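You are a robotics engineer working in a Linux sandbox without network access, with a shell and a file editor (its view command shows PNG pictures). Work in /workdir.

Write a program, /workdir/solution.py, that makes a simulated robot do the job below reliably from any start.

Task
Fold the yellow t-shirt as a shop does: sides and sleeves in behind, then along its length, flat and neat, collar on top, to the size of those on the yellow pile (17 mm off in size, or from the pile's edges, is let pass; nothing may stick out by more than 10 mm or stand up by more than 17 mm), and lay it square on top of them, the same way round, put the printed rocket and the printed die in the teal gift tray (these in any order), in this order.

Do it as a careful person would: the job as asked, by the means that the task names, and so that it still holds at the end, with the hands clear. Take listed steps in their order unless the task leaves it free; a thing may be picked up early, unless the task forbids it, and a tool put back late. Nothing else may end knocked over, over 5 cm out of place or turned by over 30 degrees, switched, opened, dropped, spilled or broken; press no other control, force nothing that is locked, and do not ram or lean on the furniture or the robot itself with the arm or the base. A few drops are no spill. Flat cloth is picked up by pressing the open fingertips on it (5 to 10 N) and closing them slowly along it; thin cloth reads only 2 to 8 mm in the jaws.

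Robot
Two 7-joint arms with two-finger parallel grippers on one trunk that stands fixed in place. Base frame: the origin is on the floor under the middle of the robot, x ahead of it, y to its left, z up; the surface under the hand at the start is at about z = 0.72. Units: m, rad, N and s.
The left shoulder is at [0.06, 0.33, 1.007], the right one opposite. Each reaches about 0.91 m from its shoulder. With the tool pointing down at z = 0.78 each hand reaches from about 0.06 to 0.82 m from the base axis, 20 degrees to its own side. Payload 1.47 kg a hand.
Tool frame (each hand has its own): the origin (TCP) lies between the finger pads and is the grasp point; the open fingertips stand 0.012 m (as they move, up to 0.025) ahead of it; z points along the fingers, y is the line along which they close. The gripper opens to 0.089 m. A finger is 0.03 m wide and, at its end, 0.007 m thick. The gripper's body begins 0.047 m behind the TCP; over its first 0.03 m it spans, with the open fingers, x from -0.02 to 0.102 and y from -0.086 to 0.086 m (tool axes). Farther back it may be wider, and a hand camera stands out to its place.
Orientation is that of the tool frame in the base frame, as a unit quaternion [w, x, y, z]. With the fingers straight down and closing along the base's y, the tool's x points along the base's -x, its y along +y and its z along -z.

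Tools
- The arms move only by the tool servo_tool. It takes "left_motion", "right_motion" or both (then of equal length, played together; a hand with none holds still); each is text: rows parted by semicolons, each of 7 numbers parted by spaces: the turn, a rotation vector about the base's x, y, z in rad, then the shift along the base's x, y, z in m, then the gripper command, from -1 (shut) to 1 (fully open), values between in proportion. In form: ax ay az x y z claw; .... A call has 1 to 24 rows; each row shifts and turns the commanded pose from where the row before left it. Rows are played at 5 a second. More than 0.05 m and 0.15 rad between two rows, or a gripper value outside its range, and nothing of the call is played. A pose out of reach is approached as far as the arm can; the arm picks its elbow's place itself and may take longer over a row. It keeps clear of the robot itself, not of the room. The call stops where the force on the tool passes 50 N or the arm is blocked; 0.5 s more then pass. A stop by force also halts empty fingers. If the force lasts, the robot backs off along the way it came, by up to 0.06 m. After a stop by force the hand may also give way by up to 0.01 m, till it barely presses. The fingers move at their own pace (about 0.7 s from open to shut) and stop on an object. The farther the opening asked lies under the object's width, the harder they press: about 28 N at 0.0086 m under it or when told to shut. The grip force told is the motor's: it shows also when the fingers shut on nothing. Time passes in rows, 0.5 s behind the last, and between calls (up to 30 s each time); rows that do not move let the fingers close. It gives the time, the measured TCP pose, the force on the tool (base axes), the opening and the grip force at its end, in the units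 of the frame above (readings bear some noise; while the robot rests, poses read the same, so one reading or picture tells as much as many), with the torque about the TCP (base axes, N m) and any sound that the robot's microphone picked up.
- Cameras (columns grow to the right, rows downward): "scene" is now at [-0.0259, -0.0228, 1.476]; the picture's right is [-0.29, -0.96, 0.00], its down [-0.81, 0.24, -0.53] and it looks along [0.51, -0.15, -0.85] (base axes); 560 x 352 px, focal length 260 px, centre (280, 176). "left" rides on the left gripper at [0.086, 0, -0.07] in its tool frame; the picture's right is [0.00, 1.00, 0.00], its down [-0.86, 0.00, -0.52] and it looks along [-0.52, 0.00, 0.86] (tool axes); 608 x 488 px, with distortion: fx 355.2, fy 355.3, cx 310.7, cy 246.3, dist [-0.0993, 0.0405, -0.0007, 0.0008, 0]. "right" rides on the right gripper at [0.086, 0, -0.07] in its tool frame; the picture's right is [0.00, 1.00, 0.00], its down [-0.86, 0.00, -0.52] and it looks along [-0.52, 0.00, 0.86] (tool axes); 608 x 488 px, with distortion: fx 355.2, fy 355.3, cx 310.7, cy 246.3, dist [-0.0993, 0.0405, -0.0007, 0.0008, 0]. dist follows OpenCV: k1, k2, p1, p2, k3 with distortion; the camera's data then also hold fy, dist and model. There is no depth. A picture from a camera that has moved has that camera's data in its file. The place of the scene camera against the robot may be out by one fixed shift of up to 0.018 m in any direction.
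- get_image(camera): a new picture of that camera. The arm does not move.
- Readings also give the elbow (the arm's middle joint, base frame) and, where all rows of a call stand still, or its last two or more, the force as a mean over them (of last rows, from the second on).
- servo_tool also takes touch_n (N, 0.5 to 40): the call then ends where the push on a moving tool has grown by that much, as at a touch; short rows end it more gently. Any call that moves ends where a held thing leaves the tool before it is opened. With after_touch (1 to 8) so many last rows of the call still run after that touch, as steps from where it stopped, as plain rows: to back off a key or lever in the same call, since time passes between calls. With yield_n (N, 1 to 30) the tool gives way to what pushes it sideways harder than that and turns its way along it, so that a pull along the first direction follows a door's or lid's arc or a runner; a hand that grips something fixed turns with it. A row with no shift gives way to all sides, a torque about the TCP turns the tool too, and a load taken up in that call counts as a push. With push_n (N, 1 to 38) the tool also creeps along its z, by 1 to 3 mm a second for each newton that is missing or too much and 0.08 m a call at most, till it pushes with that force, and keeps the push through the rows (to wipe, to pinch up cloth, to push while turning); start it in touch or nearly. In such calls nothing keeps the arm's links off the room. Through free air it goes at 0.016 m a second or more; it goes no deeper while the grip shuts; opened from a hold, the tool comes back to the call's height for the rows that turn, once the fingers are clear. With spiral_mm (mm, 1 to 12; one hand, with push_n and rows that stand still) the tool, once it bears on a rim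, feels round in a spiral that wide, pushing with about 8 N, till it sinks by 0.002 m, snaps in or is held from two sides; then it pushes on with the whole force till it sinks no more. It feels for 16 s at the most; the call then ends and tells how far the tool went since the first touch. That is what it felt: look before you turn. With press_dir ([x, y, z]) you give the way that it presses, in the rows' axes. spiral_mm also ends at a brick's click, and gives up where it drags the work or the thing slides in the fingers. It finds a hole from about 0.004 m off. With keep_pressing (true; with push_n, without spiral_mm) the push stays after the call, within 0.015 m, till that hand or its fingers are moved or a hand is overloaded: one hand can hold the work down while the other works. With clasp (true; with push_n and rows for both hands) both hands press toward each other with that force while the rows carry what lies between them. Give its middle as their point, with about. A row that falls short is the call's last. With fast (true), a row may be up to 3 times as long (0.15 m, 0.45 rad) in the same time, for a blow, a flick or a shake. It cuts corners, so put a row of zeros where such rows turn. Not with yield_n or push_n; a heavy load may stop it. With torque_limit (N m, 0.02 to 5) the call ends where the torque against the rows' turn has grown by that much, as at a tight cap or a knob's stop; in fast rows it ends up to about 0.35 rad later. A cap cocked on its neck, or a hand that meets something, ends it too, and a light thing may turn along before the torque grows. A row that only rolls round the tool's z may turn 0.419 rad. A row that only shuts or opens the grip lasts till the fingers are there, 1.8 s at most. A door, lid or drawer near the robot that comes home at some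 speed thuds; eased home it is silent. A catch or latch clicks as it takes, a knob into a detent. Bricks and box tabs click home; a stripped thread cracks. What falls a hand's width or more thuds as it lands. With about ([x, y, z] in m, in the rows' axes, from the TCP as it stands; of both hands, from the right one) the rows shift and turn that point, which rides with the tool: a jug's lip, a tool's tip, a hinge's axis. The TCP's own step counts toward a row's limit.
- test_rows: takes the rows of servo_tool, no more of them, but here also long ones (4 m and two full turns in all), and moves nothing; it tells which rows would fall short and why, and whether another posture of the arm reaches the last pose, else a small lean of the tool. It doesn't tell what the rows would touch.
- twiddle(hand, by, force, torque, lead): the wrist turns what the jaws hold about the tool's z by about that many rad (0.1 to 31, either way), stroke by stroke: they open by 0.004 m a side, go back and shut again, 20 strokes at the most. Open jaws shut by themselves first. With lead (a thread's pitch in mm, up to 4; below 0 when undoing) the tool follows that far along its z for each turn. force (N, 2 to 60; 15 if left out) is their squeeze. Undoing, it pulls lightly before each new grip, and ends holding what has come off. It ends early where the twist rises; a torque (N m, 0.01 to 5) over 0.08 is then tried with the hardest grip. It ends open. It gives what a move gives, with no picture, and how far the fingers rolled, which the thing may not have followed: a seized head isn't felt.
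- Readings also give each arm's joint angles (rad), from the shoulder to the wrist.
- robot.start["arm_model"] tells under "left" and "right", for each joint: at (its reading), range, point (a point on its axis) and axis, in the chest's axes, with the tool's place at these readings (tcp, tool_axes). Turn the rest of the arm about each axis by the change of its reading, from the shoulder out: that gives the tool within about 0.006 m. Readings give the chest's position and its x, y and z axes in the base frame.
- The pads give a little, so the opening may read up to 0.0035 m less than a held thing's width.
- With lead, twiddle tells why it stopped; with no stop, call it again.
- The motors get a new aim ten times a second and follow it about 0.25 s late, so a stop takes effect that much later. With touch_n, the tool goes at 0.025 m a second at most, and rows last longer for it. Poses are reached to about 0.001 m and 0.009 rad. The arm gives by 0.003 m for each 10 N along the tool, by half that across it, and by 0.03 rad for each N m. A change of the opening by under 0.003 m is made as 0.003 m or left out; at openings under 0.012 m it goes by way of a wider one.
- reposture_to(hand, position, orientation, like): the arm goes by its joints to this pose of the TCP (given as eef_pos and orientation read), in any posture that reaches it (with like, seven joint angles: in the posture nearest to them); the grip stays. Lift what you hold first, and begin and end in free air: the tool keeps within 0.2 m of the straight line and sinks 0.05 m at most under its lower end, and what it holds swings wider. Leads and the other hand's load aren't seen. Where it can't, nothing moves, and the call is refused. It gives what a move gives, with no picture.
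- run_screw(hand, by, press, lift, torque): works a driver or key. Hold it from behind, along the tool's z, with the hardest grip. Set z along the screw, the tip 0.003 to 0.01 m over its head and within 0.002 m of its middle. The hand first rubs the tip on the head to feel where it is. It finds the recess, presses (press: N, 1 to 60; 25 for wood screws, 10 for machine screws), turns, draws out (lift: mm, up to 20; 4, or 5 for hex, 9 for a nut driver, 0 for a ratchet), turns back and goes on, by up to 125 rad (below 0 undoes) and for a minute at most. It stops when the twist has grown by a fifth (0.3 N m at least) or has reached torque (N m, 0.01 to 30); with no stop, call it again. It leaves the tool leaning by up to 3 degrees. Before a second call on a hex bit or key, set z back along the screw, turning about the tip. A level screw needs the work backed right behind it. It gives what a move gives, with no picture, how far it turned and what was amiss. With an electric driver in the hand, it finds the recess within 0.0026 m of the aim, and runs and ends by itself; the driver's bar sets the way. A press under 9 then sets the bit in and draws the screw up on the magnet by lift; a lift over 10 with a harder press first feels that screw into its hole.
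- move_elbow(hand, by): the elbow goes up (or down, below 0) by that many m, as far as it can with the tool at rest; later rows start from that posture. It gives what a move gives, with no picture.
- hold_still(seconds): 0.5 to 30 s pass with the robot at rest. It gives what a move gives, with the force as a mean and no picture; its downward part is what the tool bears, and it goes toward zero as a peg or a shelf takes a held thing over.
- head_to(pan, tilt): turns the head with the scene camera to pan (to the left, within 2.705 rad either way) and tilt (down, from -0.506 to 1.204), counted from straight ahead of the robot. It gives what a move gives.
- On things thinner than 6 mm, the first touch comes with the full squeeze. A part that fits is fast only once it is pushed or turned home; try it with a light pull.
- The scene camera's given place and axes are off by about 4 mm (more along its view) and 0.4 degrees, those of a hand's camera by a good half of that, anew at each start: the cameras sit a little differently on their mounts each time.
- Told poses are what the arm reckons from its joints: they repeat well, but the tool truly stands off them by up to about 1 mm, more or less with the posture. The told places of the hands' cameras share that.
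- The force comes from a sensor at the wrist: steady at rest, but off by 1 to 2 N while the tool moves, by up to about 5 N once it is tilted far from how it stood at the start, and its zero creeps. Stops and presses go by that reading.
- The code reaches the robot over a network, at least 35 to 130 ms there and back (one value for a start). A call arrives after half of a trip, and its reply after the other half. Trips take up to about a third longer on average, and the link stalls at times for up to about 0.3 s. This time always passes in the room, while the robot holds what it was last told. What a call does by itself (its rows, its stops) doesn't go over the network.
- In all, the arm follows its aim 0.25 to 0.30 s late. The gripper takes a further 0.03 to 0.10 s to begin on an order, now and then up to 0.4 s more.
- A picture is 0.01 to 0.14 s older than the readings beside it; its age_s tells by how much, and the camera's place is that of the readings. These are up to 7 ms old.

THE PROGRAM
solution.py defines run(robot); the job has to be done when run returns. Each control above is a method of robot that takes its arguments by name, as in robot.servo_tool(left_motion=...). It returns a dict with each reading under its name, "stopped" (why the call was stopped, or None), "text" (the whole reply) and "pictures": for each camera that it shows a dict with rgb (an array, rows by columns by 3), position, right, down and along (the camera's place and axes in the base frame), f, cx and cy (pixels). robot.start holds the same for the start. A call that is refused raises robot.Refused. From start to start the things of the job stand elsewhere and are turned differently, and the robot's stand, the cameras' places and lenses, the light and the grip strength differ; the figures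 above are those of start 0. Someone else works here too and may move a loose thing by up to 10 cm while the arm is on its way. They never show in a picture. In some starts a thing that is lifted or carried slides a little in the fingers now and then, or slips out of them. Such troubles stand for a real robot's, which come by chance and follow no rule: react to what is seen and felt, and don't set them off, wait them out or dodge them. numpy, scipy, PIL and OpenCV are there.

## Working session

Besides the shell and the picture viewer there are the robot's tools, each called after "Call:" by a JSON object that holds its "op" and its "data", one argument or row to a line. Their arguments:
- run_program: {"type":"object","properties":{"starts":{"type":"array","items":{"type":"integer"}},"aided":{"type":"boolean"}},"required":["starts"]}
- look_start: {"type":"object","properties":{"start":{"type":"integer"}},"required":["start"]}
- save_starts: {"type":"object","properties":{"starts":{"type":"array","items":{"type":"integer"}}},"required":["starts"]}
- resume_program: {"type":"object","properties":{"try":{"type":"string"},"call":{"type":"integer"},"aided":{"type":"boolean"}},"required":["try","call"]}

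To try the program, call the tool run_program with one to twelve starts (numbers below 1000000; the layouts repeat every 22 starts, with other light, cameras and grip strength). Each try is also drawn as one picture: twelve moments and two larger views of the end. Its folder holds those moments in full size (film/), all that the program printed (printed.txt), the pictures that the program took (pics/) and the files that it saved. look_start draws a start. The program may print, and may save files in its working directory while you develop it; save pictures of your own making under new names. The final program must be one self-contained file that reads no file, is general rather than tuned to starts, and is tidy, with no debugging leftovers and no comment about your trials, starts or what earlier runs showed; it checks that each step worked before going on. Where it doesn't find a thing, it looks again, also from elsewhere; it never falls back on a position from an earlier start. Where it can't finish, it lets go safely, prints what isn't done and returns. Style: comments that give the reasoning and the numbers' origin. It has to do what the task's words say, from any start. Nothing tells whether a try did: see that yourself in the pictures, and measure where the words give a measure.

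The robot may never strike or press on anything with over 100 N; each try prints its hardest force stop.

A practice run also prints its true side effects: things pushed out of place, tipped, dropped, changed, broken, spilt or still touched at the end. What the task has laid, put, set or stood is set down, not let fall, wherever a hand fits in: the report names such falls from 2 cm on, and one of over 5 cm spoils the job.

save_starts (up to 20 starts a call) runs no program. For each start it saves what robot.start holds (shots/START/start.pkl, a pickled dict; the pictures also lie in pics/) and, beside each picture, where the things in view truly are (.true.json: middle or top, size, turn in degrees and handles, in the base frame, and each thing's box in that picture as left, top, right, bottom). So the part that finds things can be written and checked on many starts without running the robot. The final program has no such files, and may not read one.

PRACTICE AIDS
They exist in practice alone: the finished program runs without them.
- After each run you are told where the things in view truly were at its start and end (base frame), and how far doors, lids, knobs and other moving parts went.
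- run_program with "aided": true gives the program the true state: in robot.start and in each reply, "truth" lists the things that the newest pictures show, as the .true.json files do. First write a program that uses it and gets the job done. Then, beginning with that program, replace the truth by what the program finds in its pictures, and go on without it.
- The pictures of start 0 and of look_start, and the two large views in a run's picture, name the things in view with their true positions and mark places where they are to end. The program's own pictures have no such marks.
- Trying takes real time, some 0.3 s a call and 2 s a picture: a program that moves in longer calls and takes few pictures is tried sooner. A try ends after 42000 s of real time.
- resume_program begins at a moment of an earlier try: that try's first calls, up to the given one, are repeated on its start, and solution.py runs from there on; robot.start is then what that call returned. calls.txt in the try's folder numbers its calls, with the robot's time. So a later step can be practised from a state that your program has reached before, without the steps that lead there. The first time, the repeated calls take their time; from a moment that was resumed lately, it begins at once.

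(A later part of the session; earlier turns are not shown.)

```bash
cd /workdir && sed -n 400,760p src/c_steps.py; cat src/harness.py; cat src/var.py
```

```text
                way = laying(place, length)
                for (middle, height, line, lean, splay), weight in ((way[0], 0.4), (way[-1], 1.0)):
                    for hand, sign in ((INNER, -1), (OUTER, 1)):
                        q = pose(middle + sign * 0.075 * unit(line), height, 0, lean - sign * splay * unit(line))
                        cost += weight * sum(misfit(hand, q))
                found.append((cost, place))
    return sorted(found, key=lambda pair: pair[0])


def towing(hitch, heading, goal, slip, pull):
    """Places and headings of the fold's middle that turn the folded shirt like a trailer.

    A 0.18 by 0.22 plate that is pulled sideways at one end turns about a point 0.17 from that end
    (its centre of percussion). The pull is `slip` off its heading; a straight one smooths it at the end.
    """
    step = (heading - goal) / 8
    path = []
    for _ in range(8):
        hitch = hitch + unit(heading - step / 2 - slip) * 0.17 * step / np.sin(slip)
        heading -= step
        path.append((hitch, heading))
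    return path + [(hitch + unit(goal) * pull, goal)]


def plan_swing(box, pile, obstacles, edge):
    """How to tow the folded shirt so that its open end faces the robot, and where the pile then goes."""
    middle, to_fold, length, width = box
    stations = stations_for(pile, length, edge)
    behind = length / 2 - 0.02
    plans = []
    for slip in np.radians(P['slips']):
        for goal in np.radians((0, 12, 24)):
            for pull in np.arange(0.03, 0.17, 0.02):
                path = towing(middle + to_fold * behind, azimuth(to_fold), goal, slip, pull)
                boxes = [(hitch - unit(heading) * behind, unit(heading), length, width) for hitch, heading in path]
                crowding = sum(max(0.0, ROOM[name] - 0.015 - min(gap_to_box(outline[::3], *box) for box in boxes))
                               for name, outline in obstacles.items())
                end, ahead = boxes[-1][:2]
                cost = 20 * crowding + 0.02 * (slip + goal + pull) + strain(OUTER, path[-1][0])
                for hand, side in ((INNER, 1), (OUTER, -1)):
                    corner = end - ahead * (length / 2 - 0.01) + left_of(ahead) * 0.075 * side
                    cost += 2 * sum(misfit(hand, pose(corner, 0.01, 0, ahead * P['t4'] - left_of(ahead) * side * P['splay4'])))
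                # The fingers need 0.03 more before the open end.
                taken = rectangle(end - ahead * 0.015, ahead, length + 0.03, width)
                for extra, station in stations:
                    if gap_to_box(taken, station.middle, station.collar, pile.length, pile.width) > 0.035:
                        plans.append((cost + extra, path, station, (np.degrees(slip), np.degrees(goal), pull, crowding, cost, extra)))
                        break
    if not plans:
        raise Trouble('there is no room for the pile beside the folded shirt')
    best = min(plans, key=lambda plan: plan[0])
    say('SWING', np.array(best[3]), 'hitch', best[1][-1][0], 'STATION', best[2].middle, np.degrees(azimuth(best[2].collar)))
    return best[1:3]


def swing_round(rig, outline, box, path):
    """Tows the folded shirt by the middle of its fold; gives where it then lies, and the way of its fold."""
    middle, to_fold, length, _ = box
    lane = middle @ left_of(to_fold)
    edge = to_fold * span(outline, to_fold, lane)[1] + left_of(to_fold) * lane
    grip = {OUTER: edge_grip(OUTER, edge, -to_fold, 0.03, azimuth(to_fold) - PI / 2, tilt=(0.25, 0.25), layers=4)}
    hover(rig, grip)
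    pinch(rig, grip, 0.003)
    q = rig.aim[OUTER]
    carry(rig, {OUTER: [pose(hitch, 0.016, q[3] + heading - azimuth(to_fold), -0.15 * unit(heading))
                        for hitch, heading in path]}, step=0.02)
    hitch, heading = path[-1]
    let_go(rig, {OUTER: unit(heading)})
    return hitch - unit(heading) * (length / 2 - 0.02), unit(heading)


CLEAR = 0.014               # between the pile and the fingers as they come down


class Push:
    """Pushing the pile at its foot with both open fingers, on one of its four sides (0: behind the
    fold, counted to the left). It goes `distance` and turns by `turn` on the way."""

    def __init__(self, pile, side, distance, turn):
        self.pile, self.side, self.distance, self.turn = pile, side, distance, turn
        self.heading = azimuth(pile.collar) + side * PI / 2
        self.half = (pile.width if side % 2 else pile.length) / 2 + 0.005       # the outline is of its rounded top
        self.inward = unit(self.heading)[1] > 0.5
        # The camera is on the side away from the shoulder, which rises when the hand leans for reach.
        # Pushing inward, it only may stand out behind if the hand leans far over the pile anyway.
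        self.camera_behind = False
        start = self.pose(0, CLEAR)
        self.camera_behind = bool(start[4:6] @ unit(self.heading) < -0.2 if self.inward else
                                  unit(self.heading + turn / 2) @ (start[:2] - SHOULDER[OUTER]) < 0)

    def pile_at(self, part):
        return Pile(self.pile.middle + unit(self.heading + self.turn * part / 2) * self.distance * part,
                    unit(azimuth(self.pile.collar) + self.turn * part), self.pile.length, self.pile.width)

    def pose(self, part, back=0.0):
        way, midway = unit(self.heading + self.turn * part), self.heading + self.turn / 2
        xy = self.pile_at(part).middle - way * (self.half + 0.014 + back)      # half a finger's width behind
        # Leading with their tips, the fingers push the lowest shirt, which is 21 mm thick, and the hand
        # stays over the shirt on top. From outside they lean less, as furniture stands by the table.
        q = pose(xy, 0.004 - (TIP_NARROW - TIP_WIDE), 0, way * (0.08 if self.inward else 0.15), OPEN)
        if self.inward and self.camera_behind:
            q[4:6] = way * min(0.08, 4 * self.distance * part - 0.45)
        q = within_reach(OUTER, q, way)
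        lean = q[4:6] @ way
        q[3] = yaw_for(OUTER, xy, midway + PI * self.camera_behind) + self.turn * (part - 0.5)
        return shifted(q, way * (lean * (TIP_NARROW - TIP_WIDE) + min(0.0, lean) * (0.03 if back > 0 else 0.012)),
                       up=0.015 * abs(np.sin(lean)) + (TIP_NARROW - TIP_WIDE) * (1 - np.cos(lean)))

    def cost(self, obstacles):
        total = 0.02 + 0.05 * self.distance + 0.2 * max(0.0, abs(self.turn) - 0.05 - 4 * self.distance)
        for q in (self.pose(0, CLEAR), self.pose(1)):
            # Fingers that trail their tips push the upper shirt first.
            total += 20 * max(0.0, misfit(OUTER, q)[0] - 0.008) + 0.3 * max(0.0, 0.05 - q[4:6] @ unit(self.heading)) + 0.1 * max(0.0, norm(q[4:6]) - 0.15)
            total += 20 * max(0.0, 0.008 - gap_to_box(obstacles, q[:2], unit(self.heading), 0.03, 0.11))
        gap = min(gap_to_box(obstacles, pile.middle, pile.collar, pile.length, pile.width)
                  for pile in map(self.pile_at, (0.25, 0.5, 0.75, 1)))
        return total + 20 * max(0.0, 0.02 - gap)


def plan_pushes(pile, goal, obstacles, bounds):
    """Up to three pushes, sideways, lengthwise and sideways, that take the pile to the goal."""
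    turn = wrap(azimuth(goal.collar) - azimuth(pile.collar))
    plans = []
    for fixed, value in [(2, 0.0)] + [(0, first) for first in np.arange(-15, 16) * 0.02]:
        lengths = vec(1, 1, 1)
        for _ in range(6):      # each push takes the share of the turn that its length is of the whole way
            shares = (abs(lengths) + 1e-6) / (abs(lengths) + 1e-6).sum()
            angles = azimuth(pile.collar) + turn * (np.cumsum(shares) - shares / 2) + (PI / 2, 0, PI / 2)
            lengths = np.linalg.solve([np.cos(angles), np.sin(angles), np.eye(3)[fixed]], [*(goal.middle - pile.middle), value])
        pushes, at, cost = [], pile, 0.0
        for length, share, side in zip(lengths, shares, (1, 0, 1)):
            push = Push(at, side + 2 * (length < 0), abs(length), turn * share)
            at = push.pile_at(1)
            if push.distance > max(0.003, min(0.012, 0.1 * abs(lengths).max())):
                pushes.append(push)
                cost += push.cost(obstacles) + 20 * np.maximum(bounds - at.middle, 0).sum()
        plans.append((cost, pushes))
    cost, pushes = min(plans, key=lambda plan: plan[0])
    say('PUSHES', round(cost, 3), [(int(p.side), round(float(p.distance), 3), round(np.degrees(p.turn))) for p in pushes])
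    return cost, pushes


def slide_pile(rig, pile, goal, obstacles, bounds, tolerance, height):
    """Pushes the pile to the goal, looking after each push; gives where it then stands."""
    slack = np.zeros(4)     # for each side, by how much the last push there fell short
    for _ in range(8):
        if norm(goal.middle - pile.middle) < tolerance and abs(wrap(azimuth(goal.collar) - azimuth(pile.collar))) < 9 * tolerance:
            break
        cost, pushes = plan_pushes(pile, goal, obstacles, bounds)
        if not pushes or (cost > 0.12 and norm(goal.middle - pile.middle) < tolerance + 0.008):
            break
        push = pushes[0]
        for back in (CLEAR, 2 * CLEAR, 3 * CLEAR):
            start = push.pose(0, back)
            rig.travel({OUTER: start})
            rig.move({OUTER: shifted(start, up=0.06)})
            if not rig.move({OUTER: start}, step=0.03, touch_n=6):
                break
        else:
            raise Trouble('the hand finds no room behind the pile')
        rig.move({OUTER: [push.pose(0, 0.006)] + [push.pose(i / 4, -slack[push.side]) for i in range(5)]
                  + [push.pose(1, 0.015)]}, step=0.02)
        rig.rise(OUTER, to=0.15)
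        expected = push.pile_at(1)
        seen = see_pile(rig, expected.middle, expected.collar, height)
        slack[push.side] += np.clip((expected.middle - seen.middle) @ unit(push.heading + push.turn), -0.012, 0.012)
        say('   off', seen.middle - expected.middle, np.degrees(wrap(azimuth(seen.collar) - azimuth(expected.collar))))
        pile = seen
    return pile


def lay_on_pile(rig, outline, box, pile):
    """Lifts the folded shirt by the corners of its open end, where the pinches lock every layer, and
    lays it on the pile, fold first. Going toward the pile's collar brings the shirt's collar on top."""
    _, ahead, length, _ = box
    left = left_of(ahead)
    sides = span(outline, left, -((outline @ ahead).min() + 0.05))
    lanes = {INNER: sides[1] - P['in4'], OUTER: sides[0] + P['in4']}
    # Both cameras face outward: facing inward, the inner one would end under its forearm.
    grips = {hand: edge_grip(hand, ahead * span(outline, ahead, lane)[0] + left * lane, ahead, P['d4'], azimuth(-left),
                             tilt=(P['t4'], P['t4b']), layers=8, lean=left * P['splay4'] * (-1 if hand == INNER else 1))
             for hand, lane in lanes.items()}
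    hover(rig, grips)
    pinch(rig, grips, 0.003)
    pair = Pair(rig)
    way = laying(pile, length)
    top, clear, angle, _, splay = way[0]
    lifted = pair.middle + ahead * 0.11
    carry(rig, pair.paths((pair.middle + ahead * 0.025, 0.09, pair.angle, ahead * 0.2, splay)), step=0.03, aside=unit(angle))
    rig.picture(OUTER)
    rig.picture(INNER)
    carry(rig, pair.paths((lifted, clear - 0.04, pair.angle, NO_LEAN, splay),
                          (lifted + 0.2 * (top - lifted), clear, pair.angle, NO_LEAN, splay), way[0]), step=0.03, aside=unit(angle))
    rig.picture(OUTER)
    carry(rig, pair.paths(*way[1:]), step=0.025, aside=unit(angle))
    let_go(rig, {hand: pile.collar for hand in HANDS})


# ------------------------------------------------------------------------- the rocket and the die

TRAY_FLOOR = 0.004


def find(rig, name, near):
    """The thing's outline from close and straight above. Where it isn't, looks wider, then all over."""
    def look(xy, height):
        shot = rig.look(xy, height, INNER, azimuth(xy - SHOULDER[INNER]), 0.45)
        return best_sighting([shot], name)

    places = [] if near is None else [(near, 0.25), (near, 0.45)]
    places += [(vec(x, y), 0.45) for y in (0.12, 0.38, -0.1) for x in (0.42, 0.66)]
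    for xy, height in places:
        outline = look(xy, height)
        for _ in range(3):
            if outline is None:
                break
            if height < 0.3 and norm(outline.mean(0) - xy) < 0.03:
                return outline
            xy, height = outline.mean(0), 0.25
            outline = look(xy, height)
    raise Trouble(f'the {name} was not found')


def thickest_part(outline):
    """The middle of the greatest circle inside the outline: the rocket's body, without its fins."""
    corner = outline.min(0) - 0.002
    mask = cv2.fillPoly(np.zeros((300, 300), np.uint8), [((outline - corner) / 0.0005).astype(np.int32)], 1)
    depth = cv2.distanceTransform(mask, cv2.DIST_L2, 5)
    rows, columns = np.nonzero(depth > 0.85 * depth.max())
    return corner + 0.0005 * vec(columns.mean(), rows.mean())


def plan_grip(name, outline, others):
    """The open hand's pose round the thing, with as much room for the fingers as there is."""
    middle, axis, length, width = box_of(outline, unit(0))
    if name == 'die':
        height, headings = 0.008, azimuth(axis) + np.arange(4) * PI / 2
    elif max(length, width) > 0.052:        # the rocket lies on its side
        middle, height = thickest_part(outline), 0.005
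        headings = azimuth(axis if length > width else left_of(axis)) + vec(0, PI)
    else:                                   # it stands: the fingertips stay above its fins
        middle, height, headings = thickest_part(outline), 0.022, np.arange(12) * PI / 6

    def cost(heading):
        gaps = abs((others - middle) @ np.stack([unit(heading), left_of(unit(heading))], 1)) - (0.015, 0.045)
        return (max(0.0, 0.015 - gaps.max(1).min())
                + 0.002 * abs(wrap(heading - azimuth(middle - SHOULDER[INNER]))))

    heading = min(headings, key=cost)
    q = within_reach(INNER, pose(middle, height, yaw_for(INNER, middle, heading), gap=0.06), unit(heading))
    return shifted(q, up=0.015 * norm(q[4:6]))


def put_in_tray(rig, name, outline, tray, others):
    """Carries the thing low over the table and sets it down in the tray's freer half."""
    def held():
        return rig.read(INNER, 'opening') > 0.012

    grip = plan_grip(name, outline, np.concatenate([tray, *others]))
    over = shifted(grip, height=0.085)
    rig.travel({INNER: over})
    rig.move({INNER: over})
    # Someone may have moved it while the hand was on its way.
    if not any(norm(seen.mean(0) - outline.mean(0)) < 0.012 for seen in sightings(rig.picture(INNER), name)):
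        raise Missed(f'the {name} was moved')
    if rig.move({INNER: grip}, step=0.02, touch_n=5):
        raise Missed(f'the fingers met something on their way down to the {name}')
    rig.move({INNER: shifted(grip, gap=0.036)})
    rig.move({INNER: shifted(grip, gap=0)}, rows=4)
    width = rig.read(INNER, 'opening')

    middle, axis, length, breadth = box_of(tray, unit(0))
    axis = axis if length > breadth else left_of(axis)
    inside = [other.mean(0) for other in others if depth_inside(tray, other.mean(0)) > 0]
    # The first thing goes to the half away from the second one, which then needn't pass over it.
    shunned = (inside or [other.mean(0) for other in others] or [grip[:2]])[0]
    spot = middle - axis * 0.032 * np.sign((shunned - middle) @ axis)
    # The jaws open across the tray, where there is room for them.
    heading = azimuth(axis * np.sign(axis @ (spot - SHOULDER[INNER])))
    turn = yaw_for(INNER, spot, heading) - grip[3]
    lean = unit(azimuth(grip[4:6]) + turn) * norm(grip[4:6])
    down = within_reach(INNER, shifted(grip, spot - grip[:2], up=TRAY_FLOOR, turn=turn, lean=lean, gap=0), unit(heading))
    lift = 0.045 if name == 'rocket' or inside else 0.075       # over the rim, or over the rocket
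    for path in (shifted(grip, up=lift, gap=0), shifted(down, up=lift - TRAY_FLOOR), shifted(down, up=0.02)):
        if not held():
            rig.move({INNER: shifted(rig.aim[INNER], up=0.03, gap=0.05)})
            raise Missed(f'the {name} is not in the fingers')
        rig.move({INNER: path}, step=0.03)
    rig.move({INNER: shifted(down, up=-0.006)}, step=0.005, touch_n=2.5)
    rig.move({INNER: shifted(rig.aim[INNER], up=0.001, gap=width + 0.018)}, rows=4)
    rig.move({INNER: shifted(rig.aim[INNER], height=0.09)}, step=0.025)


def fill_tray(rig, layout):
    places = {name: None if outline is None else outline.mean(0) for name, outline in layout.things.items()}
    outlines = {}
    for _ in range(8):
        for name in ('die', 'rocket', 'tray'):
            outlines[name] = find(rig, name, places[name])
            places[name] = outlines[name].mean(0)
        say('THINGS', places)
        todo = [name for name in ('rocket', 'die') if depth_inside(outlines['tray'], places[name]) < 0.012]
        if not todo:
            return
        name = todo[0]
        try:
            put_in_tray(rig, name, outlines[name], outlines['tray'], [outlines['die' if name == 'rocket' else 'rocket']])
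            places[name] = rig.aim[INNER][:2]
        except Missed as missed:
            say('MISSED', missed)
    raise Trouble('the rocket and the die are not both in the tray')


def attempt(step, *arguments, tries=3):
    for left in range(tries - 1, -1, -1):
        try:
            return step(*arguments)
        except Missed:
            if not left:
                raise


def shirt_onto_pile(rig):
    layout = Layout(rig)
    say('LAYOUT', 'mirror', rig.mirror[1], 'centre', layout.shirt.centre, np.degrees(azimuth(layout.shirt.axis)), layout.shirt.lopsided, layout.shirt.collar_far,
        {name: outline.mean(0) for name, outline in layout.obstacles().items()})
    collar_inner = not layout.shirt.collar_far
    place = turn_over(rig, layout)
    place = attempt(fold_second_side, rig, *place, collar_inner)
    place = attempt(fold_in_length, rig, *place, collar_inner)
    return onto_pile(rig, layout, *place)


def onto_pile(rig, layout, middle, along):
    outline, box = see_package(rig, middle, -along)
    home = see_pile(rig, layout.pile.mean(0))
    path, station = plan_swing(box, home, layout.obstacles(), layout.edge)
    outline, box = see_package(rig, *attempt(swing_round, rig, outline, box, path))
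    things = [outline for name, outline in layout.obstacles().items() if name != 'pile']
    bounds = vec(layout.edge + 0.07, min(home.middle[1], -0.6) - 0.01)
    pile = slide_pile(rig, home, station, np.concatenate([outline, *things]), bounds, 0.015, PILE_TOP - 0.008)
    # Pushing may have shifted the shirts on each other; the print tells where the top one is.
    top = Pile(pile.mark + pile.collar * norm(home.middle - home.mark), pile.collar)
    say('TOP', top.middle, top.middle - pile.middle)
    attempt(lay_on_pile, rig, outline, box, top)
    pile = see_pile(rig, pile.middle, pile.collar, PILE_TOP + 0.012)
    slide_pile(rig, pile, home, np.concatenate([vec(0, 1)[None], *things]), bounds, 0.005, PILE_TOP + 0.012)
    return layout


def run(robot):
    rig = Rig(robot)
    try:
        layout = shirt_onto_pile(rig)
        fill_tray(rig, layout)
    except Trouble as trouble:
        print('Not done:', trouble)
        _tb.print_exc(file=_log)

# ======================= debug harness (not part of the final program)
import os as _os, sys as _sys, json as _json, time as _time, traceback as _tb
np.set_printoptions(precision=3, suppress=True, linewidth=170)
START = int(_os.getcwd().split('start')[-1].split('_')[0]) if 'start' in _os.getcwd() else 0
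_log = open('log.txt', 'w'); _t0 = _time.time(); _n = [0]
def say(*a): print(*a, file=_log, flush=True)
def _where():
    names = [f.name for f in _tb.extract_stack() if f.filename.endswith('solution.py') and not f.name.startswith(('_', '<')) and f.name not in ('run', 'move', 'picture', 'servo_tool', 'get_image', 'do_job', 'test_rows', 'attempt')]
    return '.'.join(names)
class _Spy:
    def __init__(s, r): s.r = r; s.start = r.start; s.Refused = r.Refused; s.rig = None
    def __getattr__(s, k): return getattr(s.r, k)
    def servo_tool(s, **k):
        L = s.r.servo_tool(**k)
        extra = [l[:260] for l in L['text'].split('\n') if not l.startswith(('t:', 'left_', 'right_', 'chest', 'head pan', 'left joints', 'right joints', 'truth'))]
        line = '%5.1f %4.0f %s n=%d' % (L['t'], _time.time() - _t0, _where(), len(next(v for v in k.values()).split(';')))
        if s.rig:
            old = s.rig.reading; s.rig.reading = L
            for h in HANDS:
                if s.rig.side[h] + '_motion' in k:
                    line += '\n      %s %s F=%s o=%s q=%s' % (h[0], s.rig.measured(h)[:6], s.rig.read(h, 'contact_force'), s.rig.read(h, 'opening'), ' '.join('%.1f' % v for v in s.rig.read(h, 'joint angles')))
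            s.rig.reading = old
        say(line, *(['\n   TEXT', extra] if extra else []))
        return L
    def reposture_to(s, **k):
        try: L = s.r.reposture_to(**k)
        except s.Refused as e: say('REPOSTURE refused', _where(), e); raise
        say('%5.1f REPOSTURE' % L['t'], _where(), k['hand'], np.array(k['like']), '->', L[k['hand'] + '_joint angles'], L['stopped']); return L
    def test_rows(s, **k):
        r = s.r.test_rows(**k); say('TEST', _where(), r['text'][:230].replace('\n', ' ')); return r
    def get_image(s, **k):
        r = s.r.get_image(**k); p = r['pictures'][k['camera']]; _n[0] += 1
        name = 'p%02d_%s' % (_n[0], _where().replace('.look', '').replace('.', '-'))
        cv2.imwrite(name + '.png', p['rgb'][:, :, ::-1])
        d = {a: np.asarray(v).tolist() for a, v in p.items() if a != 'rgb'}; d['truth'] = r.get('truth')
        d['mirror'] = float(s.rig.mirror[1]) if s.rig else 1
        _json.dump(d, open(name + '.json', 'w'))
        say('PIC', name, *[(t['name'][:8], t.get('centre'), t.get('yaw'), t.get('top_z')) for t in r.get('truth') or [] if 't-shirt' in t['name']])
        return r
_init = Rig.__init__
def _rig_init(self, robot):
    _init(self, robot); robot.rig = self
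Rig.__init__ = _rig_init
def _head(self):
    p = self.robot.r.get_image(camera='scene')['pictures']['scene']; _n[0] += 1
    cv2.imwrite('p%02d_head.png' % _n[0], p['rgb'][:, :, ::-1])
Rig.head = _head
_run = run
def run(robot):
    _run(_Spy(robot))
P.update([dict(t4=.2, t4b=.2), dict(t4=.3, t4b=.3, t3=.1, t3b=.3), dict(t4=.15, t4b=.45, t3=.15, t3b=.15, H3=.2, d3n=.031)][START // 22 % 3])
```

Call:
{"op": "run_program", "data": {
  "starts": [18,22,51,33,63,14,2,26,60,39,47,9],
  "aided": true
}}

```text
start 18: the program ran to its end; ended at 410 s after 209 calls; force stops 0; side effects: none; picture: runs/014_start18/film.png
truly, at the start (base frame, m): yellow t-shirt middle [0.496, -0.15, 0.722], its own corners (two of the hem, then the upper outer ends) [[0.265, 0.017, 0.722], [0.265, -0.316, 0.722], [0.611, -0.402, 0.723], [0.611, 0.103, 0.723]], the middle of its top edge [0.699, -0.15, 0.722], 100% lying open; printed rocket middle [0.262, 0.197, 0.751], turned 175.0 degrees; teal gift tray top [0.453, 0.156, 0.724], turned -103.0 degrees; printed die middle [0.341, 0.052, 0.734], turned -80.0 degrees; teal gift tray middle [0.453, 0.156, 0.735], turned -103.0 degrees
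truly, at the end (base frame, m): yellow t-shirt middle [0.463, -0.545, 0.777], its own corners (two of the hem, then the upper outer ends) [[0.567, -0.501, 0.772], [0.561, -0.556, 0.772], [0.467, -0.515, 0.766], [0.47, -0.597, 0.777]], the middle of its top edge [0.562, -0.532, 0.774], 25% lying open; printed rocket middle [0.48, 0.147, 0.755], turned -168.0 degrees; teal gift tray top [0.453, 0.156, 0.724], turned -103.0 degrees; printed die middle [0.423, 0.163, 0.738], turned -13.0 degrees; teal gift tray middle [0.453, 0.156, 0.735], turned -103.0 degrees; folded yellow t-shirt middle [0.469, -0.55, 0.751], turned -84.0 degrees; folded yellow t-shirt middle [0.478, -0.546, 0.73], turned -86.0 degrees

start 22: the program ran to its end; ended at 201 s after 100 calls; force stops 0; side effects: od pile was pushed out of place; picture: runs/014_start22/film.png
truly, at the start (base frame, m): yellow t-shirt middle [0.594, -0.193, 0.722], its own corners (two of the hem, then the upper outer ends) [[0.35, -0.046, 0.722], [0.377, -0.377, 0.722], [0.728, -0.436, 0.723], [0.689, 0.067, 0.723]], the middle of its top edge [0.796, -0.177, 0.722], 100% lying open; printed rocket middle [0.399, 0.188, 0.751], turned -85.0 degrees; teal gift tray top [0.536, 0.112, 0.724], turned -99.0 degrees; printed die middle [0.361, 0.057, 0.734], turned -140.0 degrees; teal gift tray middle [0.536, 0.112, 0.735], turned -99.0 degrees
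truly, at the end (base frame, m): yellow t-shirt middle [0.384, -0.413, 0.778], its own corners (two of the hem, then the upper outer ends) [[0.487, -0.319, 0.78], [0.491, -0.373, 0.774], [0.362, -0.362, 0.791], [0.408, -0.445, 0.787]], the middle of its top edge [0.429, -0.472, 0.791], 28% lying open; printed rocket middle [0.399, 0.188, 0.751], turned -85.0 degrees; teal gift tray top [0.536, 0.112, 0.724], turned -99.0 degrees; printed die middle [0.361, 0.057, 0.734], turned -140.0 degrees; folded yellow t-shirt middle [0.387, -0.384, 0.751], turned -70.0 degrees; folded yellow t-shirt middle [0.397, -0.381, 0.73], turned -71.0 degrees; teal gift tray middle [0.536, 0.112, 0.735], turned -99.0 degrees
Not done: no print is seen on top of the pile

start 51: the program ran to its end; ended at 390 s after 207 calls; force stops 0; side effects: none; picture: runs/014_start51/film.png
truly, at the start (base frame, m): yellow t-shirt middle [0.626, -0.239, 0.722], its own corners (two of the hem, then the upper outer ends) [[0.401, -0.064, 0.722], [0.389, -0.397, 0.722], [0.731, -0.495, 0.723], [0.75, 0.009, 0.723]], the middle of its top edge [0.829, -0.247, 0.722], 100% lying open; printed rocket middle [0.43, 0.232, 0.751], turned -167.0 degrees; teal gift tray top [0.566, 0.166, 0.724], turned -90.0 degrees; printed die middle [0.397, 0.003, 0.734], turned 22.0 degrees; teal gift tray middle [0.566, 0.166, 0.735], turned -90.0 degrees
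truly, at the end (base frame, m): yellow t-shirt middle [0.636, -0.648, 0.777], its own corners (two of the hem, then the upper outer ends) [[0.744, -0.651, 0.78], [0.717, -0.702, 0.778], [0.657, -0.624, 0.77], [0.611, -0.709, 0.791]], the middle of its top edge [0.736, -0.67, 0.775], 25% lying open; printed rocket middle [0.593, 0.159, 0.755], turned -135.0 degrees; teal gift tray top [0.566, 0.166, 0.724], turned -90.0 degrees; printed die middle [0.532, 0.162, 0.738], turned 91.0 degrees; teal gift tray middle [0.566, 0.166, 0.735], turned -90.0 degrees; folded yellow t-shirt middle [0.644, -0.646, 0.751], turned -111.0 degrees; folded yellow t-shirt middle [0.649, -0.648, 0.73], turned -112.0 degrees

start 33: the program ran to its end; ended at 211 s after 103 calls; force stops 0; side effects: od pile was pushed out of place; picture: runs/014_start33/film.png
truly, at the start (base frame, m): yellow t-shirt middle [0.546, -0.2, 0.722], its own corners (two of the hem, then the upper outer ends) [[0.315, -0.033, 0.722], [0.315, -0.366, 0.722], [0.661, -0.452, 0.723], [0.661, 0.053, 0.723]], the middle of its top edge [0.749, -0.2, 0.722], 100% lying open; printed rocket middle [0.312, 0.064, 0.751], turned -137.0 degrees; teal gift tray top [0.603, 0.189, 0.724], turned -111.0 degrees; printed die middle [0.424, 0.038, 0.734], turned 105.0 degrees; teal gift tray middle [0.603, 0.189, 0.735], turned -111.0 degrees
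truly, at the end (base frame, m): yellow t-shirt middle [0.366, -0.391, 0.776], its own corners (two of the hem, then the upper outer ends) [[0.474, -0.29, 0.782], [0.486, -0.362, 0.776], [0.361, -0.331, 0.794], [0.375, -0.459, 0.798]], the middle of its top edge [0.407, -0.461, 0.731], 30% lying open; printed rocket middle [0.312, 0.064, 0.751], turned -137.0 degrees; teal gift tray top [0.603, 0.189, 0.724], turned -111.0 degrees; printed die middle [0.424, 0.038, 0.734], turned 105.0 degrees; folded yellow t-shirt middle [0.388, -0.353, 0.751], turned -77.0 degrees; folded yellow t-shirt middle [0.397, -0.346, 0.73], turned -78.0 degrees; teal gift tray middle [0.603, 0.189, 0.735], turned -111.0 degrees
Not done: no print is seen on top of the pile

start 63: the program ran to its end; ended at 193 s after 100 calls; force stops 0; side effects: od pile was pushed out of place; picture: runs/014_start63/film.png
truly, at the start (base frame, m): yellow t-shirt middle [0.55, -0.247, 0.722], its own corners (two of the hem, then the upper outer ends) [[0.319, -0.08, 0.722], [0.318, -0.413, 0.722], [0.665, -0.499, 0.723], [0.665, 0.005, 0.723]], the middle of its top edge [0.753, -0.247, 0.722], 100% lying open; printed rocket middle [0.404, 0.224, 0.751], turned -169.0 degrees; teal gift tray top [0.703, 0.107, 0.724], turned -124.0 degrees; printed die middle [0.571, 0.123, 0.734], turned 48.0 degrees; teal gift tray middle [0.703, 0.107, 0.735], turned -124.0 degrees
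truly, at the end (base frame, m): yellow t-shirt middle [0.424, -0.408, 0.78], its own corners (two of the hem, then the upper outer ends) [[0.493, -0.283, 0.805], [0.33, -0.381, 0.786], [0.397, -0.384, 0.813], [0.475, -0.446, 0.778]], the middle of its top edge [0.499, -0.461, 0.783], 24% lying open; printed rocket middle [0.404, 0.224, 0.751], turned -169.0 degrees; teal gift tray top [0.703, 0.107, 0.724], turned -124.0 degrees; printed die middle [0.571, 0.123, 0.734], turned 48.0 degrees; folded yellow t-shirt middle [0.448, -0.368, 0.751], turned -63.0 degrees; folded yellow t-shirt middle [0.461, -0.371, 0.73], turned -67.0 degrees; teal gift tray middle [0.703, 0.107, 0.735], turned -124.0 degrees
Not done: no print is seen on top of the pile

start 14: the program ran to its end; ended at 394 s after 208 calls; force stops 0; side effects: none; picture: runs/014_start14/film.png
truly, at the start (base frame, m): yellow t-shirt middle [0.464, -0.149, 0.722], its own corners (two of the hem, then the upper outer ends) [[0.233, 0.018, 0.722], [0.232, -0.315, 0.722], [0.578, -0.401, 0.723], [0.58, 0.103, 0.723]], the middle of its top edge [0.667, -0.149, 0.722], 100% lying open; printed rocket middle [0.407, 0.195, 0.751], turned -94.0 degrees; teal gift tray top [0.554, 0.191, 0.724], turned -96.0 degrees; printed die middle [0.303, 0.084, 0.734], turned 93.0 degrees; teal gift tray middle [0.554, 0.191, 0.735], turned -96.0 degrees
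truly, at the end (base frame, m): yellow t-shirt middle [0.563, -0.579, 0.777], its own corners (two of the hem, then the upper outer ends) [[0.67, -0.566, 0.774], [0.667, -0.61, 0.772], [0.576, -0.531, 0.771], [0.57, -0.635, 0.775]], the middle of its top edge [0.659, -0.588, 0.769], 25% lying open; printed rocket middle [0.588, 0.184, 0.755], turned -70.0 degrees; teal gift tray top [0.554, 0.191, 0.724], turned -96.0 degrees; printed die middle [0.523, 0.196, 0.738], turned 173.0 degrees; teal gift tray middle [0.554, 0.191, 0.735], turned -96.0 degrees; folded yellow t-shirt middle [0.575, -0.587, 0.751], turned -94.0 degrees; folded yellow t-shirt middle [0.582, -0.591, 0.73], turned -95.0 degrees

start 2: the program ran to its end; ended at 334 s after 173 calls; force stops 0; side effects: none; picture: runs/014_start2/film.png
truly, at the start (base frame, m): yellow t-shirt middle [0.59, 0.104, 0.722], its own corners (two of the hem, then the upper outer ends) [[0.821, -0.063, 0.722], [0.822, 0.27, 0.722], [0.476, 0.356, 0.723], [0.475, -0.148, 0.723]], the middle of its top edge [0.387, 0.104, 0.722], 100% lying open; printed rocket middle [0.675, -0.381, 0.751], turned -133.0 degrees; teal gift tray top [0.494, -0.249, 0.724], turned 72.0 degrees; printed die middle [0.7, -0.171, 0.734], turned 22.0 degrees; teal gift tray middle [0.494, -0.249, 0.735], turned 72.0 degrees
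truly, at the end (base frame, m): yellow t-shirt middle [0.733, 0.478, 0.776], its own corners (two of the hem, then the upper outer ends) [[0.652, 0.396, 0.769], [0.61, 0.455, 0.77], [0.726, 0.535, 0.774], [0.776, 0.476, 0.776]], the middle of its top edge [0.638, 0.413, 0.769], 29% lying open; printed rocket middle [0.459, -0.241, 0.755], turned -151.0 degrees; teal gift tray top [0.494, -0.249, 0.724], turned 72.0 degrees; printed die middle [0.524, -0.259, 0.738], turned -18.0 degrees; teal gift tray middle [0.494, -0.249, 0.735], turned 72.0 degrees; folded yellow t-shirt middle [0.71, 0.466, 0.751], turned 123.0 degrees; folded yellow t-shirt middle [0.709, 0.468, 0.73], turned 122.0 degrees

start 26: the program ran to its end; ended at 372 s after 197 calls; force stops 0; side effects: none; picture: runs/014_start26/film.png
truly, at the start (base frame, m): yellow t-shirt middle [0.607, 0.274, 0.722], its own corners (two of the hem, then the upper outer ends) [[0.848, 0.121, 0.722], [0.828, 0.454, 0.722], [0.477, 0.518, 0.723], [0.508, 0.015, 0.723]], the middle of its top edge [0.404, 0.261, 0.722], 100% lying open; printed rocket middle [0.648, -0.04, 0.751], turned 0.0 degrees; teal gift tray top [0.53, -0.119, 0.724], turned 11.0 degrees; printed die middle [0.669, 0.046, 0.734], turned -153.0 degrees; teal gift tray middle [0.53, -0.119, 0.735], turned 11.0 degrees
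truly, at the end (base frame, m): yellow t-shirt middle [0.618, 0.708, 0.774], its own corners (two of the hem, then the upper outer ends) [[0.521, 0.657, 0.769], [0.509, 0.713, 0.772], [0.606, 0.718, 0.766], [0.622, 0.737, 0.777]], the middle of its top edge [0.509, 0.696, 0.769], 27% lying open; printed rocket middle [0.548, -0.11, 0.755], turned 70.0 degrees; teal gift tray top [0.53, -0.119, 0.724], turned 11.0 degrees; printed die middle [0.521, -0.086, 0.738], turned -79.0 degrees; teal gift tray middle [0.53, -0.119, 0.735], turned 11.0 degrees

start 60: the program ran to its end; ended at 248 s after 127 calls; force stops 0; side effects: od pile was pushed out of place; picture: runs/014_start60/film.png
truly, at the start (base frame, m): yellow t-shirt middle [0.679, 0.131, 0.722], its own corners (two of the hem, then the upper outer ends) [[0.914, -0.031, 0.722], [0.907, 0.302, 0.722], [0.559, 0.381, 0.723], [0.569, -0.124, 0.723]], the middle of its top edge [0.476, 0.127, 0.722], 100% lying open; printed rocket middle [0.711, -0.183, 0.751], turned 158.0 degrees; teal gift tray top [0.588, -0.238, 0.724], turned 94.0 degrees; printed die middle [0.744, -0.108, 0.734], turned -54.0 degrees; teal gift tray middle [0.588, -0.238, 0.735], turned 94.0 degrees
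truly, at the end (base frame, m): yellow t-shirt middle [0.631, 0.027, 0.734], its own corners (two of the hem, then the upper outer ends) [[0.517, 0.007, 0.727], [0.524, 0.068, 0.733], [0.62, 0.063, 0.729], [0.656, -0.018, 0.729]], the middle of its top edge [0.518, 0.039, 0.73], 29% lying open; printed rocket middle [0.711, -0.183, 0.751], turned 158.0 degrees; teal gift tray top [0.588, -0.238, 0.724], turned 94.0 degrees; printed die middle [0.744, -0.108, 0.734], turned -54.0 degrees; folded yellow t-shirt middle [0.46, 0.32, 0.751], turned 67.0 degrees; teal gift tray middle [0.588, -0.238, 0.735], turned 94.0 degrees; folded yellow t-shirt middle [0.456, 0.321, 0.73], turned 66.0 degrees
Not done: a pinch took no cloth

start 39: the program ran to its end; ended at 331 s after 178 calls; force stops 0; side effects: none; picture: runs/014_start39/film.png
truly, at the start (base frame, m): yellow t-shirt middle [0.628, 0.297, 0.722], its own corners (two of the hem, then the upper outer ends) [[0.869, 0.145, 0.722], [0.849, 0.478, 0.722], [0.498, 0.542, 0.723], [0.529, 0.039, 0.723]], the middle of its top edge [0.425, 0.285, 0.722], 100% lying open; printed rocket middle [0.67, -0.055, 0.751], turned -35.0 degrees; teal gift tray top [0.445, -0.041, 0.724], turned 78.0 degrees; printed die middle [0.714, 0.015, 0.734], turned 31.0 degrees; teal gift tray middle [0.445, -0.041, 0.735], turned 78.0 degrees
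truly, at the end (base frame, m): yellow t-shirt middle [0.574, 0.686, 0.772], its own corners (two of the hem, then the upper outer ends) [[0.476, 0.641, 0.768], [0.467, 0.714, 0.77], [0.546, 0.646, 0.769], [0.556, 0.738, 0.775]], the middle of its top edge [0.467, 0.677, 0.769], 28% lying open; printed rocket middle [0.417, -0.041, 0.755], turned -76.0 degrees; teal gift tray top [0.445, -0.041, 0.724], turned 78.0 degrees; printed die middle [0.479, -0.049, 0.738], turned -12.0 degrees; teal gift tray middle [0.445, -0.041, 0.735], turned 78.0 degrees; folded yellow t-shirt middle [0.565, 0.69, 0.751], turned 95.0 degrees; folded yellow t-shirt middle [0.556, 0.685, 0.73], turned 94.0 degrees

start 47: the program ran to its end; ended at 345 s after 182 calls; force stops 0; side effects: none; picture: runs/014_start47/film.png
truly, at the start (base frame, m): yellow t-shirt middle [0.54, 0.139, 0.722], its own corners (two of the hem, then the upper outer ends) [[0.77, -0.03, 0.722], [0.773, 0.303, 0.722], [0.428, 0.393, 0.723], [0.423, -0.112, 0.723]], the middle of its top edge [0.337, 0.141, 0.722], 100% lying open; printed rocket middle [0.793, -0.246, 0.751], turned 92.0 degrees; teal gift tray top [0.579, -0.3, 0.724], turned -163.0 degrees; printed die middle [0.727, -0.091, 0.734], turned -22.0 degrees; teal gift tray middle [0.579, -0.3, 0.735], turned -163.0 degrees
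truly, at the end (base frame, m): yellow t-shirt middle [0.75, 0.575, 0.773], its own corners (two of the hem, then the upper outer ends) [[0.633, 0.564, 0.771], [0.639, 0.61, 0.772], [0.718, 0.565, 0.767], [0.79, 0.598, 0.782]], the middle of its top edge [0.648, 0.591, 0.767], 27% lying open; printed rocket middle [0.593, -0.327, 0.755], turned 20.0 degrees; teal gift tray top [0.579, -0.3, 0.724], turned -163.0 degrees; printed die middle [0.57, -0.267, 0.738], turned -73.0 degrees; teal gift tray middle [0.579, -0.3, 0.735], turned -163.0 degrees; folded yellow t-shirt middle [0.72, 0.581, 0.751], turned 83.0 degrees; folded yellow t-shirt middle [0.717, 0.59, 0.73], turned 81.0 degrees

start 9: the program ran to its end; ended at 358 s after 189 calls; force stops 0; side effects: none; picture: runs/014_start9/film.png
truly, at the start (base frame, m): yellow t-shirt middle [0.574, 0.241, 0.722], its own corners (two of the hem, then the upper outer ends) [[0.795, 0.062, 0.722], [0.815, 0.394, 0.722], [0.474, 0.5, 0.723], [0.445, -0.004, 0.723]], the middle of its top edge [0.371, 0.253, 0.722], 100% lying open; printed rocket middle [0.618, 0.003, 0.751], turned -72.0 degrees; teal gift tray top [0.504, -0.152, 0.724], turned 108.0 degrees; printed die middle [0.676, -0.121, 0.734], turned -53.0 degrees; teal gift tray middle [0.504, -0.152, 0.735], turned 108.0 degrees
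truly, at the end (base frame, m): yellow t-shirt middle [0.674, 0.682, 0.774], its own corners (two of the hem, then the upper outer ends) [[0.567, 0.674, 0.766], [0.591, 0.754, 0.773], [0.669, 0.749, 0.77], [0.662, 0.727, 0.781]], the middle of its top edge [0.57, 0.708, 0.769], 28% lying open; printed rocket middle [0.474, -0.163, 0.755], turned -83.0 degrees; teal gift tray top [0.504, -0.152, 0.724], turned 108.0 degrees; printed die middle [0.531, -0.138, 0.738], turned -72.0 degrees; teal gift tray middle [0.504, -0.152, 0.735], turned 108.0 degrees
```

```bash
cd /workdir; cp src/c_steps.py tmp/c_steps_r014.py; cat tmp/ov.py; for s in 18 22 51 33 63 14 2 26 60 39 47 9; do echo "== $s V$((s/22%3))"; grep -E "^(OP2|OP3|PACKAGE|TOP|SWING)" runs/014_start$s/log.txt | cut -c1-170; done
```

```text
"""ov.py out run start[,start..] key[,key..] size : metric crops centred on the truth shirt centre (or camera), rows = starts"""
import sys,glob,json,cv2,numpy as np,os
exec(open('/workdir/src/a_rig.py').read()+open('/workdir/src/b_vision.py').read())
out,run,starts,keys=sys.argv[1:5]; half=float(sys.argv[5]) if len(sys.argv)>5 else 0.17; px=int(sys.argv[6]) if len(sys.argv)>6 else 340
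cols=int(sys.argv[7]) if len(sys.argv)>7 else len(keys.split(','))
tiles=[]
for s in starts.split(','):
    for key in keys.split(','):
        k,_,i=key.partition(':'); fs=sorted(f for f in glob.glob(f'/workdir/runs/{run}_start{s}/p*.json') if k in f)
        try: f=fs[int(i or 0)]
        except IndexError: tiles.append(np.zeros((px,px,3),np.uint8)); continue
        d=json.load(open(f)); m=vec(1,d['mirror'],1)
        shot={a:(np.array(v)*m if a in('position','right','down','along') else v) for a,v in d.items()}
        img=cv2.imread(f[:-5]+'.png'); t=[t for t in d['truth'] or [] if t['name']=='yellow t-shirt']
        c=(np.array(t[0]['centre'])*m) if t else np.array([*shot['position'][:2],0.75])
        if 'see_pile' in f and c[2]<0.745: c=np.array([*shot['position'][:2],0.755])
        u=np.linspace(half,-half,px); g=np.stack([c[0]+u[:,None]+0*u[None],c[1]+u[None]+0*u[:,None]],-1)
        im=cv2.remap(img,to_pixels(shot,g,c[2]-0.72),None,cv2.INTER_LINEAR)
        im=np.clip(im*(150/max(np.percentile(im,70),1)),0,255).astype(np.uint8)
        cv2.putText(im,f"{s} {os.path.basename(f)[:3]} {k} z{t[0]['top_z'] if t else ''}",(3,13),0,0.45,(0,0,255),1)
        tiles.append(im)
while len(tiles)%cols: tiles.append(np.zeros((px,px,3),np.uint8))
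cv2.imwrite(out,np.vstack([np.hstack(tiles[i:i+cols]) for i in range(0,len(tiles),cols)]))
== 18 V0
OP2 fold [ 0.375 -0.225] -75.48285735296705 corner [0.575 0.031] 0.2577419031268992 tip [ 0.727 -0.24 ] 0.3370403496120839
OP3 middle [ 0.467 -0.199] -75.85248335261414 width 0.18226741475086267 taper -0.34362239470118777 len 0.4441167693353192
OP3 outer end [0.28669278239248946, 0.30077109759308535] nominal 0.310948865684149 sides (0.3115374929549568, 0.4953246662384262) hands 0.40596635700714556
PACKAGE [ 0.442 -0.101] 101.45616054534912 (0.22882086211350355, 0.19369951606260039) fill 0.911231252471247
SWING [84.    24.     0.09   0.     0.039  0.016] hitch [ 0.705 -0.049] STATION [ 0.4  -0.36] 18.0
PACKAGE [ 0.621 -0.082] 20.27359008789062 (0.23552121180965335, 0.1887834039725441) fill 0.9002615306292356
TOP [ 0.386 -0.36 ] [0.    0.003]
== 22 V1
OP2 fold [ 0.325 -0.236] -84.57929724463503 corner [ 0.559 -0.011] 0.25348924264728895 tip [ 0.676 -0.31 ] 0.34238565539981775
OP3 middle [ 0.418 -0.225] -84.06195910770958 width 0.18122499942275194 taper 1.0391481708767902 len 0.4438310746140165
OP3 outer end [0.26018361023010833, 0.25830689987288846] nominal 0.2698906726342421 sides (0.3063295253327074, 0.4891066624832725) hands 0.39260402440816755
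PACKAGE [ 0.412 -0.119] 96.22599601745605 (0.22273127088302175, 0.1886740118643646) fill 0.9168526658483691
SWING [76.     0.     0.11   0.     0.032  0.019] hitch [ 0.743 -0.151] STATION [ 0.4   -0.375] 18.0
PACKAGE [ 0.654 -0.141] -4.258857727050769 (0.22421467075607238, 0.18871777001782705) fill 0.9039669718933411
TOP [ 0.388 -0.38 ] [0.    0.002]
== 51 V2
OP2 fold [ 0.324 -0.287] -85.02192947878072 corner [ 0.564 -0.069] 0.2584483035786691 tip [ 0.665 -0.37 ] 0.3324445227475153
OP3 middle [ 0.419 -0.276] -85.08723018340943 width 0.18044779426539825 taper 0.24374696088507258 len 0.45079019419948946
OP3 outer end [0.30864877691735404, 0.3107612989053329] nominal 0.3148974320234276 sides (0.30276114019122513, 0.48461069923472333) hands 0.3947877692076323
PACKAGE [ 0.409 -0.179] 90.79698777198792 (0.23251020676541195, 0.1919522976898989) fill 0.8919660094017718
SWING [84.    12.     0.17   0.005  0.149  0.139] hitch [ 0.757 -0.165] STATION [ 0.439 -0.45 ] 25.000000000000004
PACKAGE [ 0.664 -0.173] 7.536977291107179 (0.24463014592234256, 0.1852964483380535) fill 0.892490566403597
TOP [ 0.433 -0.45 ] [-0.     0.002]
== 33 V1
OP2 fold [ 0.33  -0.255] -79.31401563921025 corner [ 0.538 -0.014] 0.24925337487768054 tip [ 0.686 -0.297] 0.3421510793645832
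OP3 middle [ 0.421 -0.237] -78.46186035589591 width 0.17856356021712824 taper 0.8345801864795517 len 0.43633753069390413
OP3 outer end [0.3121671024457364, 0.3095350356746481] nominal 0.3236541964812041 sides (0.2742116624638768, 0.45531878984354) hands 0.36535851422301685
PACKAGE [ 0.399 -0.137] 101.76191139221191 (0.22193121862892096, 0.18657067454548626) fill 0.9050001879815462
SWING [84.    12.     0.15   0.006  0.161  0.037] hitch [ 0.742 -0.127] STATION [ 0.4   -0.345] 11.0
PACKAGE [ 0.65 -0.13] 1.5918847322463991 (0.22503352655148467, 0.1848147606689191) fill 0.9059398918747738
TOP [ 0.388 -0.349] [-0.     0.004]
== 63 V2
OP2 fold [ 0.338 -0.201] -84.91604727014378 corner [0.575 0.023] 0.25600693296183274 tip [ 0.689 -0.273] 0.343233963467064
OP3 middle [ 0.43  -0.188] -85.04938008075281 width 0.1781004019506501 taper -0.6107622882017113 len 0.44582479299447786
OP3 outer end [0.2273806950890134, 0.22880907141872067] nominal 0.22842405804299967 sides (0.3166468427402795, 0.49624589197556274) hands 0.41196395140286257
PACKAGE [ 0.411 -0.094] 99.39436435699463 (0.2298725893212561, 0.18949810877179463) fill 0.8999039556937445
SWING [68.     0.     0.03   0.     0.024  0.028] hitch [ 0.692 -0.089] STATION [ 0.447 -0.36 ] 25.000000000000004
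PACKAGE [ 0.598 -0.076] -8.547927856445325 (0.23256116618340172, 0.1836252602035508) fill 0.9100062074918016
TOP [ 0.446 -0.364] [0. 0.]
== 14 V0
OP2 fold [ 0.369 -0.184] -89.78422153972286 corner [0.622 0.02 ] 0.25400981219988744 tip [ 0.713 -0.29 ] 0.34445829257790594
OP3 middle [ 0.463 -0.183] -89.68480034305979 width 0.1812764213377383 taper -0.17728001833008059 len 0.4431518841437086
OP3 outer end [0.1800814766353033, 0.18548614479137596] nominal 0.18752017992367556 sides (0.36644114401017275, 0.5439346544054773) hands 0.46256724249329223
PACKAGE [ 0.452 -0.085] 90.97212725877762 (0.2252302490244034, 0.18893082697890606) fill 0.9046642112044183
SWING [68.     0.     0.03   0.     0.024  0.021] hitch [ 0.722 -0.093] STATION [ 0.4   -0.345] 11.0
PACKAGE [ 0.634 -0.087] -5.731399536132794 (0.22959062058681834, 0.18656912072498189) fill 0.9084945237699851
TOP [ 0.387 -0.341] [0.    0.003]
== 2 V0
OP2 fold [ 0.291 -0.202] -74.32541308364529 corner [ 0.583 -0.335] 0.24430925998216477 tip [ 0.592 -0.013] 0.33981123868924773
OP3 middle [ 0.386 -0.182] -74.04372786928651 width 0.1821619429916632 taper 0.7398206551247176 len 0.4511548028576583
OP3 outer end [0.2646265918619221, 0.2708519189017564] nominal 0.27007565273287887 sides (0.23755134742912362, 0.4221667869141653) hands 0.3198003968171676
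PACKAGE [ 0.374 -0.077] 104.4757137298584 (0.2206479500547756, 0.2116197644812238) fill 0.8717335963992588
SWING [60.     0.     0.03   0.     0.022  0.043] hitch [ 0.689 -0.031] STATION [ 0.44 -0.3 ] -162.0
PACKAGE [ 0.598 -0.033] 0.6922701001167297 (0.21937288159043622, 0.2153102394113453) fill 0.8826505825924997
TOP [ 0.45  -0.301] [-0.002  0.003]
== 26 V1
OP2 fold [ 0.291 -0.287] -78.90727854106781 corner [ 0.576 -0.441] 0.25046579948307107 tip [ 0.608 -0.121] 0.3433476625026689
OP3 middle [ 0.384 -0.276] -78.96889984776682 width 0.1800281888549572 taper -0.028889857081671966 len 0.4474006293265027
OP3 outer end [0.331560161866976, 0.33721672233226163] nominal 0.33695419659689185 sides (0.249593901970062, 0.42764594647819587) hands 0.32409143708958504
PACKAGE [ 0.372 -0.181] 100.43821239471436 (0.22711343934028524, 0.19927127789656146) fill 0.8767998839331616
SWING [76.     0.     0.17   0.     0.039  0.043] hitch [ 0.768 -0.206] STATION [ 0.4   -0.375] -155.0
PACKAGE [ 0.674 -0.209] 0.9851402044296265 (0.22315005983238245, 0.1941686680761902) fill 0.8956352961151779
TOP [ 0.409 -0.364] [-0.002  0.001]
== 60 V2
OP2 fold [ 0.31  -0.198] -79.62895542724206 corner [ 0.583 -0.355] 0.24042614048962538 tip [ 0.623 -0.042] 0.3364947417382668
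OP3 middle [ 0.402 -0.187] -80.07330849421466 width 0.18029826819508488 taper 0.5448763650319147 len 0.44459529496336564
OP3 outer end [0.24199831455066947, 0.24166246660761492] nominal 0.24170480413188775 sides (0.2777472646411243, 0.4655214735216005) hands 0.3642817267562524
PACKAGE [ 0.391 -0.073] 100.97725009918213 (0.21666814440437787, 0.22660179556970778) fill 0.8500251351166024
SWING [60.     0.     0.03   0.     0.022  0.012] hitch [ 0.703 -0.036] STATION [ 0.46  -0.315] -155.0
PACKAGE [ 0.616 -0.037] -2.4088058471679643 (0.21743766149796528, 0.22534061795704327) fill 0.8547178905970662
TOP [ 0.459 -0.316] [-0.002  0.003]
== 39 V1
OP2 fold [ 0.307 -0.323] -73.723249377939 corner [ 0.601 -0.45 ] 0.24708863600926403 tip [ 0.604 -0.129] 0.34005372068124895
OP3 middle [ 0.398 -0.302] -74.11957086043103 width 0.17980045348712423 taper -1.055381091366716 len 0.4449736525532998
OP3 outer end [0.39110172618150607, 0.394493566161845] nominal 0.3947156511243642 sides (0.21718071578509665, 0.39708019404609357) hands 0.2995043529094919
PACKAGE [ 0.384 -0.213] 100.87235927581787 (0.2162911557529808, 0.19059143953845314) fill 0.9213322936812193
SWING [76.    12.     0.15   0.     0.034  0.032] hitch [ 0.746 -0.177] STATION [ 0.4  -0.36] -162.0
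PACKAGE [ 0.661 -0.191] 14.507800102233887 (0.2149750212126189, 0.19131813936043218) fill 0.9143884067368837
TOP [ 0.394 -0.355] [-0.002  0.003]
== 47 V2
OP2 fold [ 0.308 -0.197] -79.74618821792608 corner [ 0.591 -0.353] 0.2511827003746525 tip [ 0.622 -0.032] 0.33920229524792755
OP3 middle [ 0.401 -0.183] -80.01666669450948 width 0.1787369562189073 taper -0.12854274494203968 len 0.44431143704571996
OP3 outer end [0.23896370833604258, 0.24441495693380202] nominal 0.24000132477699926 sides (0.2845972433109877, 0.4677359767054703) hands 0.36427199756897494
PACKAGE [ 0.394 -0.085] 98.00478839874268 (0.21521603303300635, 0.19228761522401872) fill 0.9392159792993477
SWING [60.     0.     0.03   0.     0.022  0.021] hitch [ 0.704 -0.055] STATION [ 0.44  -0.315] -162.0
PACKAGE [ 0.611 -0.056] 0.9251517057418823 (0.22084381646210027, 0.1868994766048426) fill 0.9351159212665008
TOP [ 0.439 -0.325] [-0.001  0.003]
== 9 V0
OP2 fold [ 0.3   -0.316] -74.05479108305651 corner [ 0.593 -0.448] 0.24506733676646794 tip [ 0.603 -0.125] 0.34409665369140546
OP3 middle [ 0.395 -0.296] -74.71938621146951 width 0.18841589722049443 taper -1.0913721006444301 len 0.446376891248346
OP3 outer end [0.38391293893989353, 0.37405554101442945] nominal 0.3850865514831841 sides (0.19254982493069422, 0.3888568896586124) hands 0.3016837962228078
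PACKAGE [ 0.353 -0.206] 103.85690784454346 (0.22059898129638306, 0.20347626656678758) fill 0.8977427042817188
SWING [76.     0.     0.17   0.     0.03   0.055] hitch [ 0.754 -0.231] STATION [ 0.4  -0.42] -155.0
PACKAGE [ 0.674 -0.227] 1.7949347496032717 (0.2236664726849501, 0.19677313922118636) fill 0.8988369679460744
TOP [ 0.402 -0.424] [-0.001  0.002]
```

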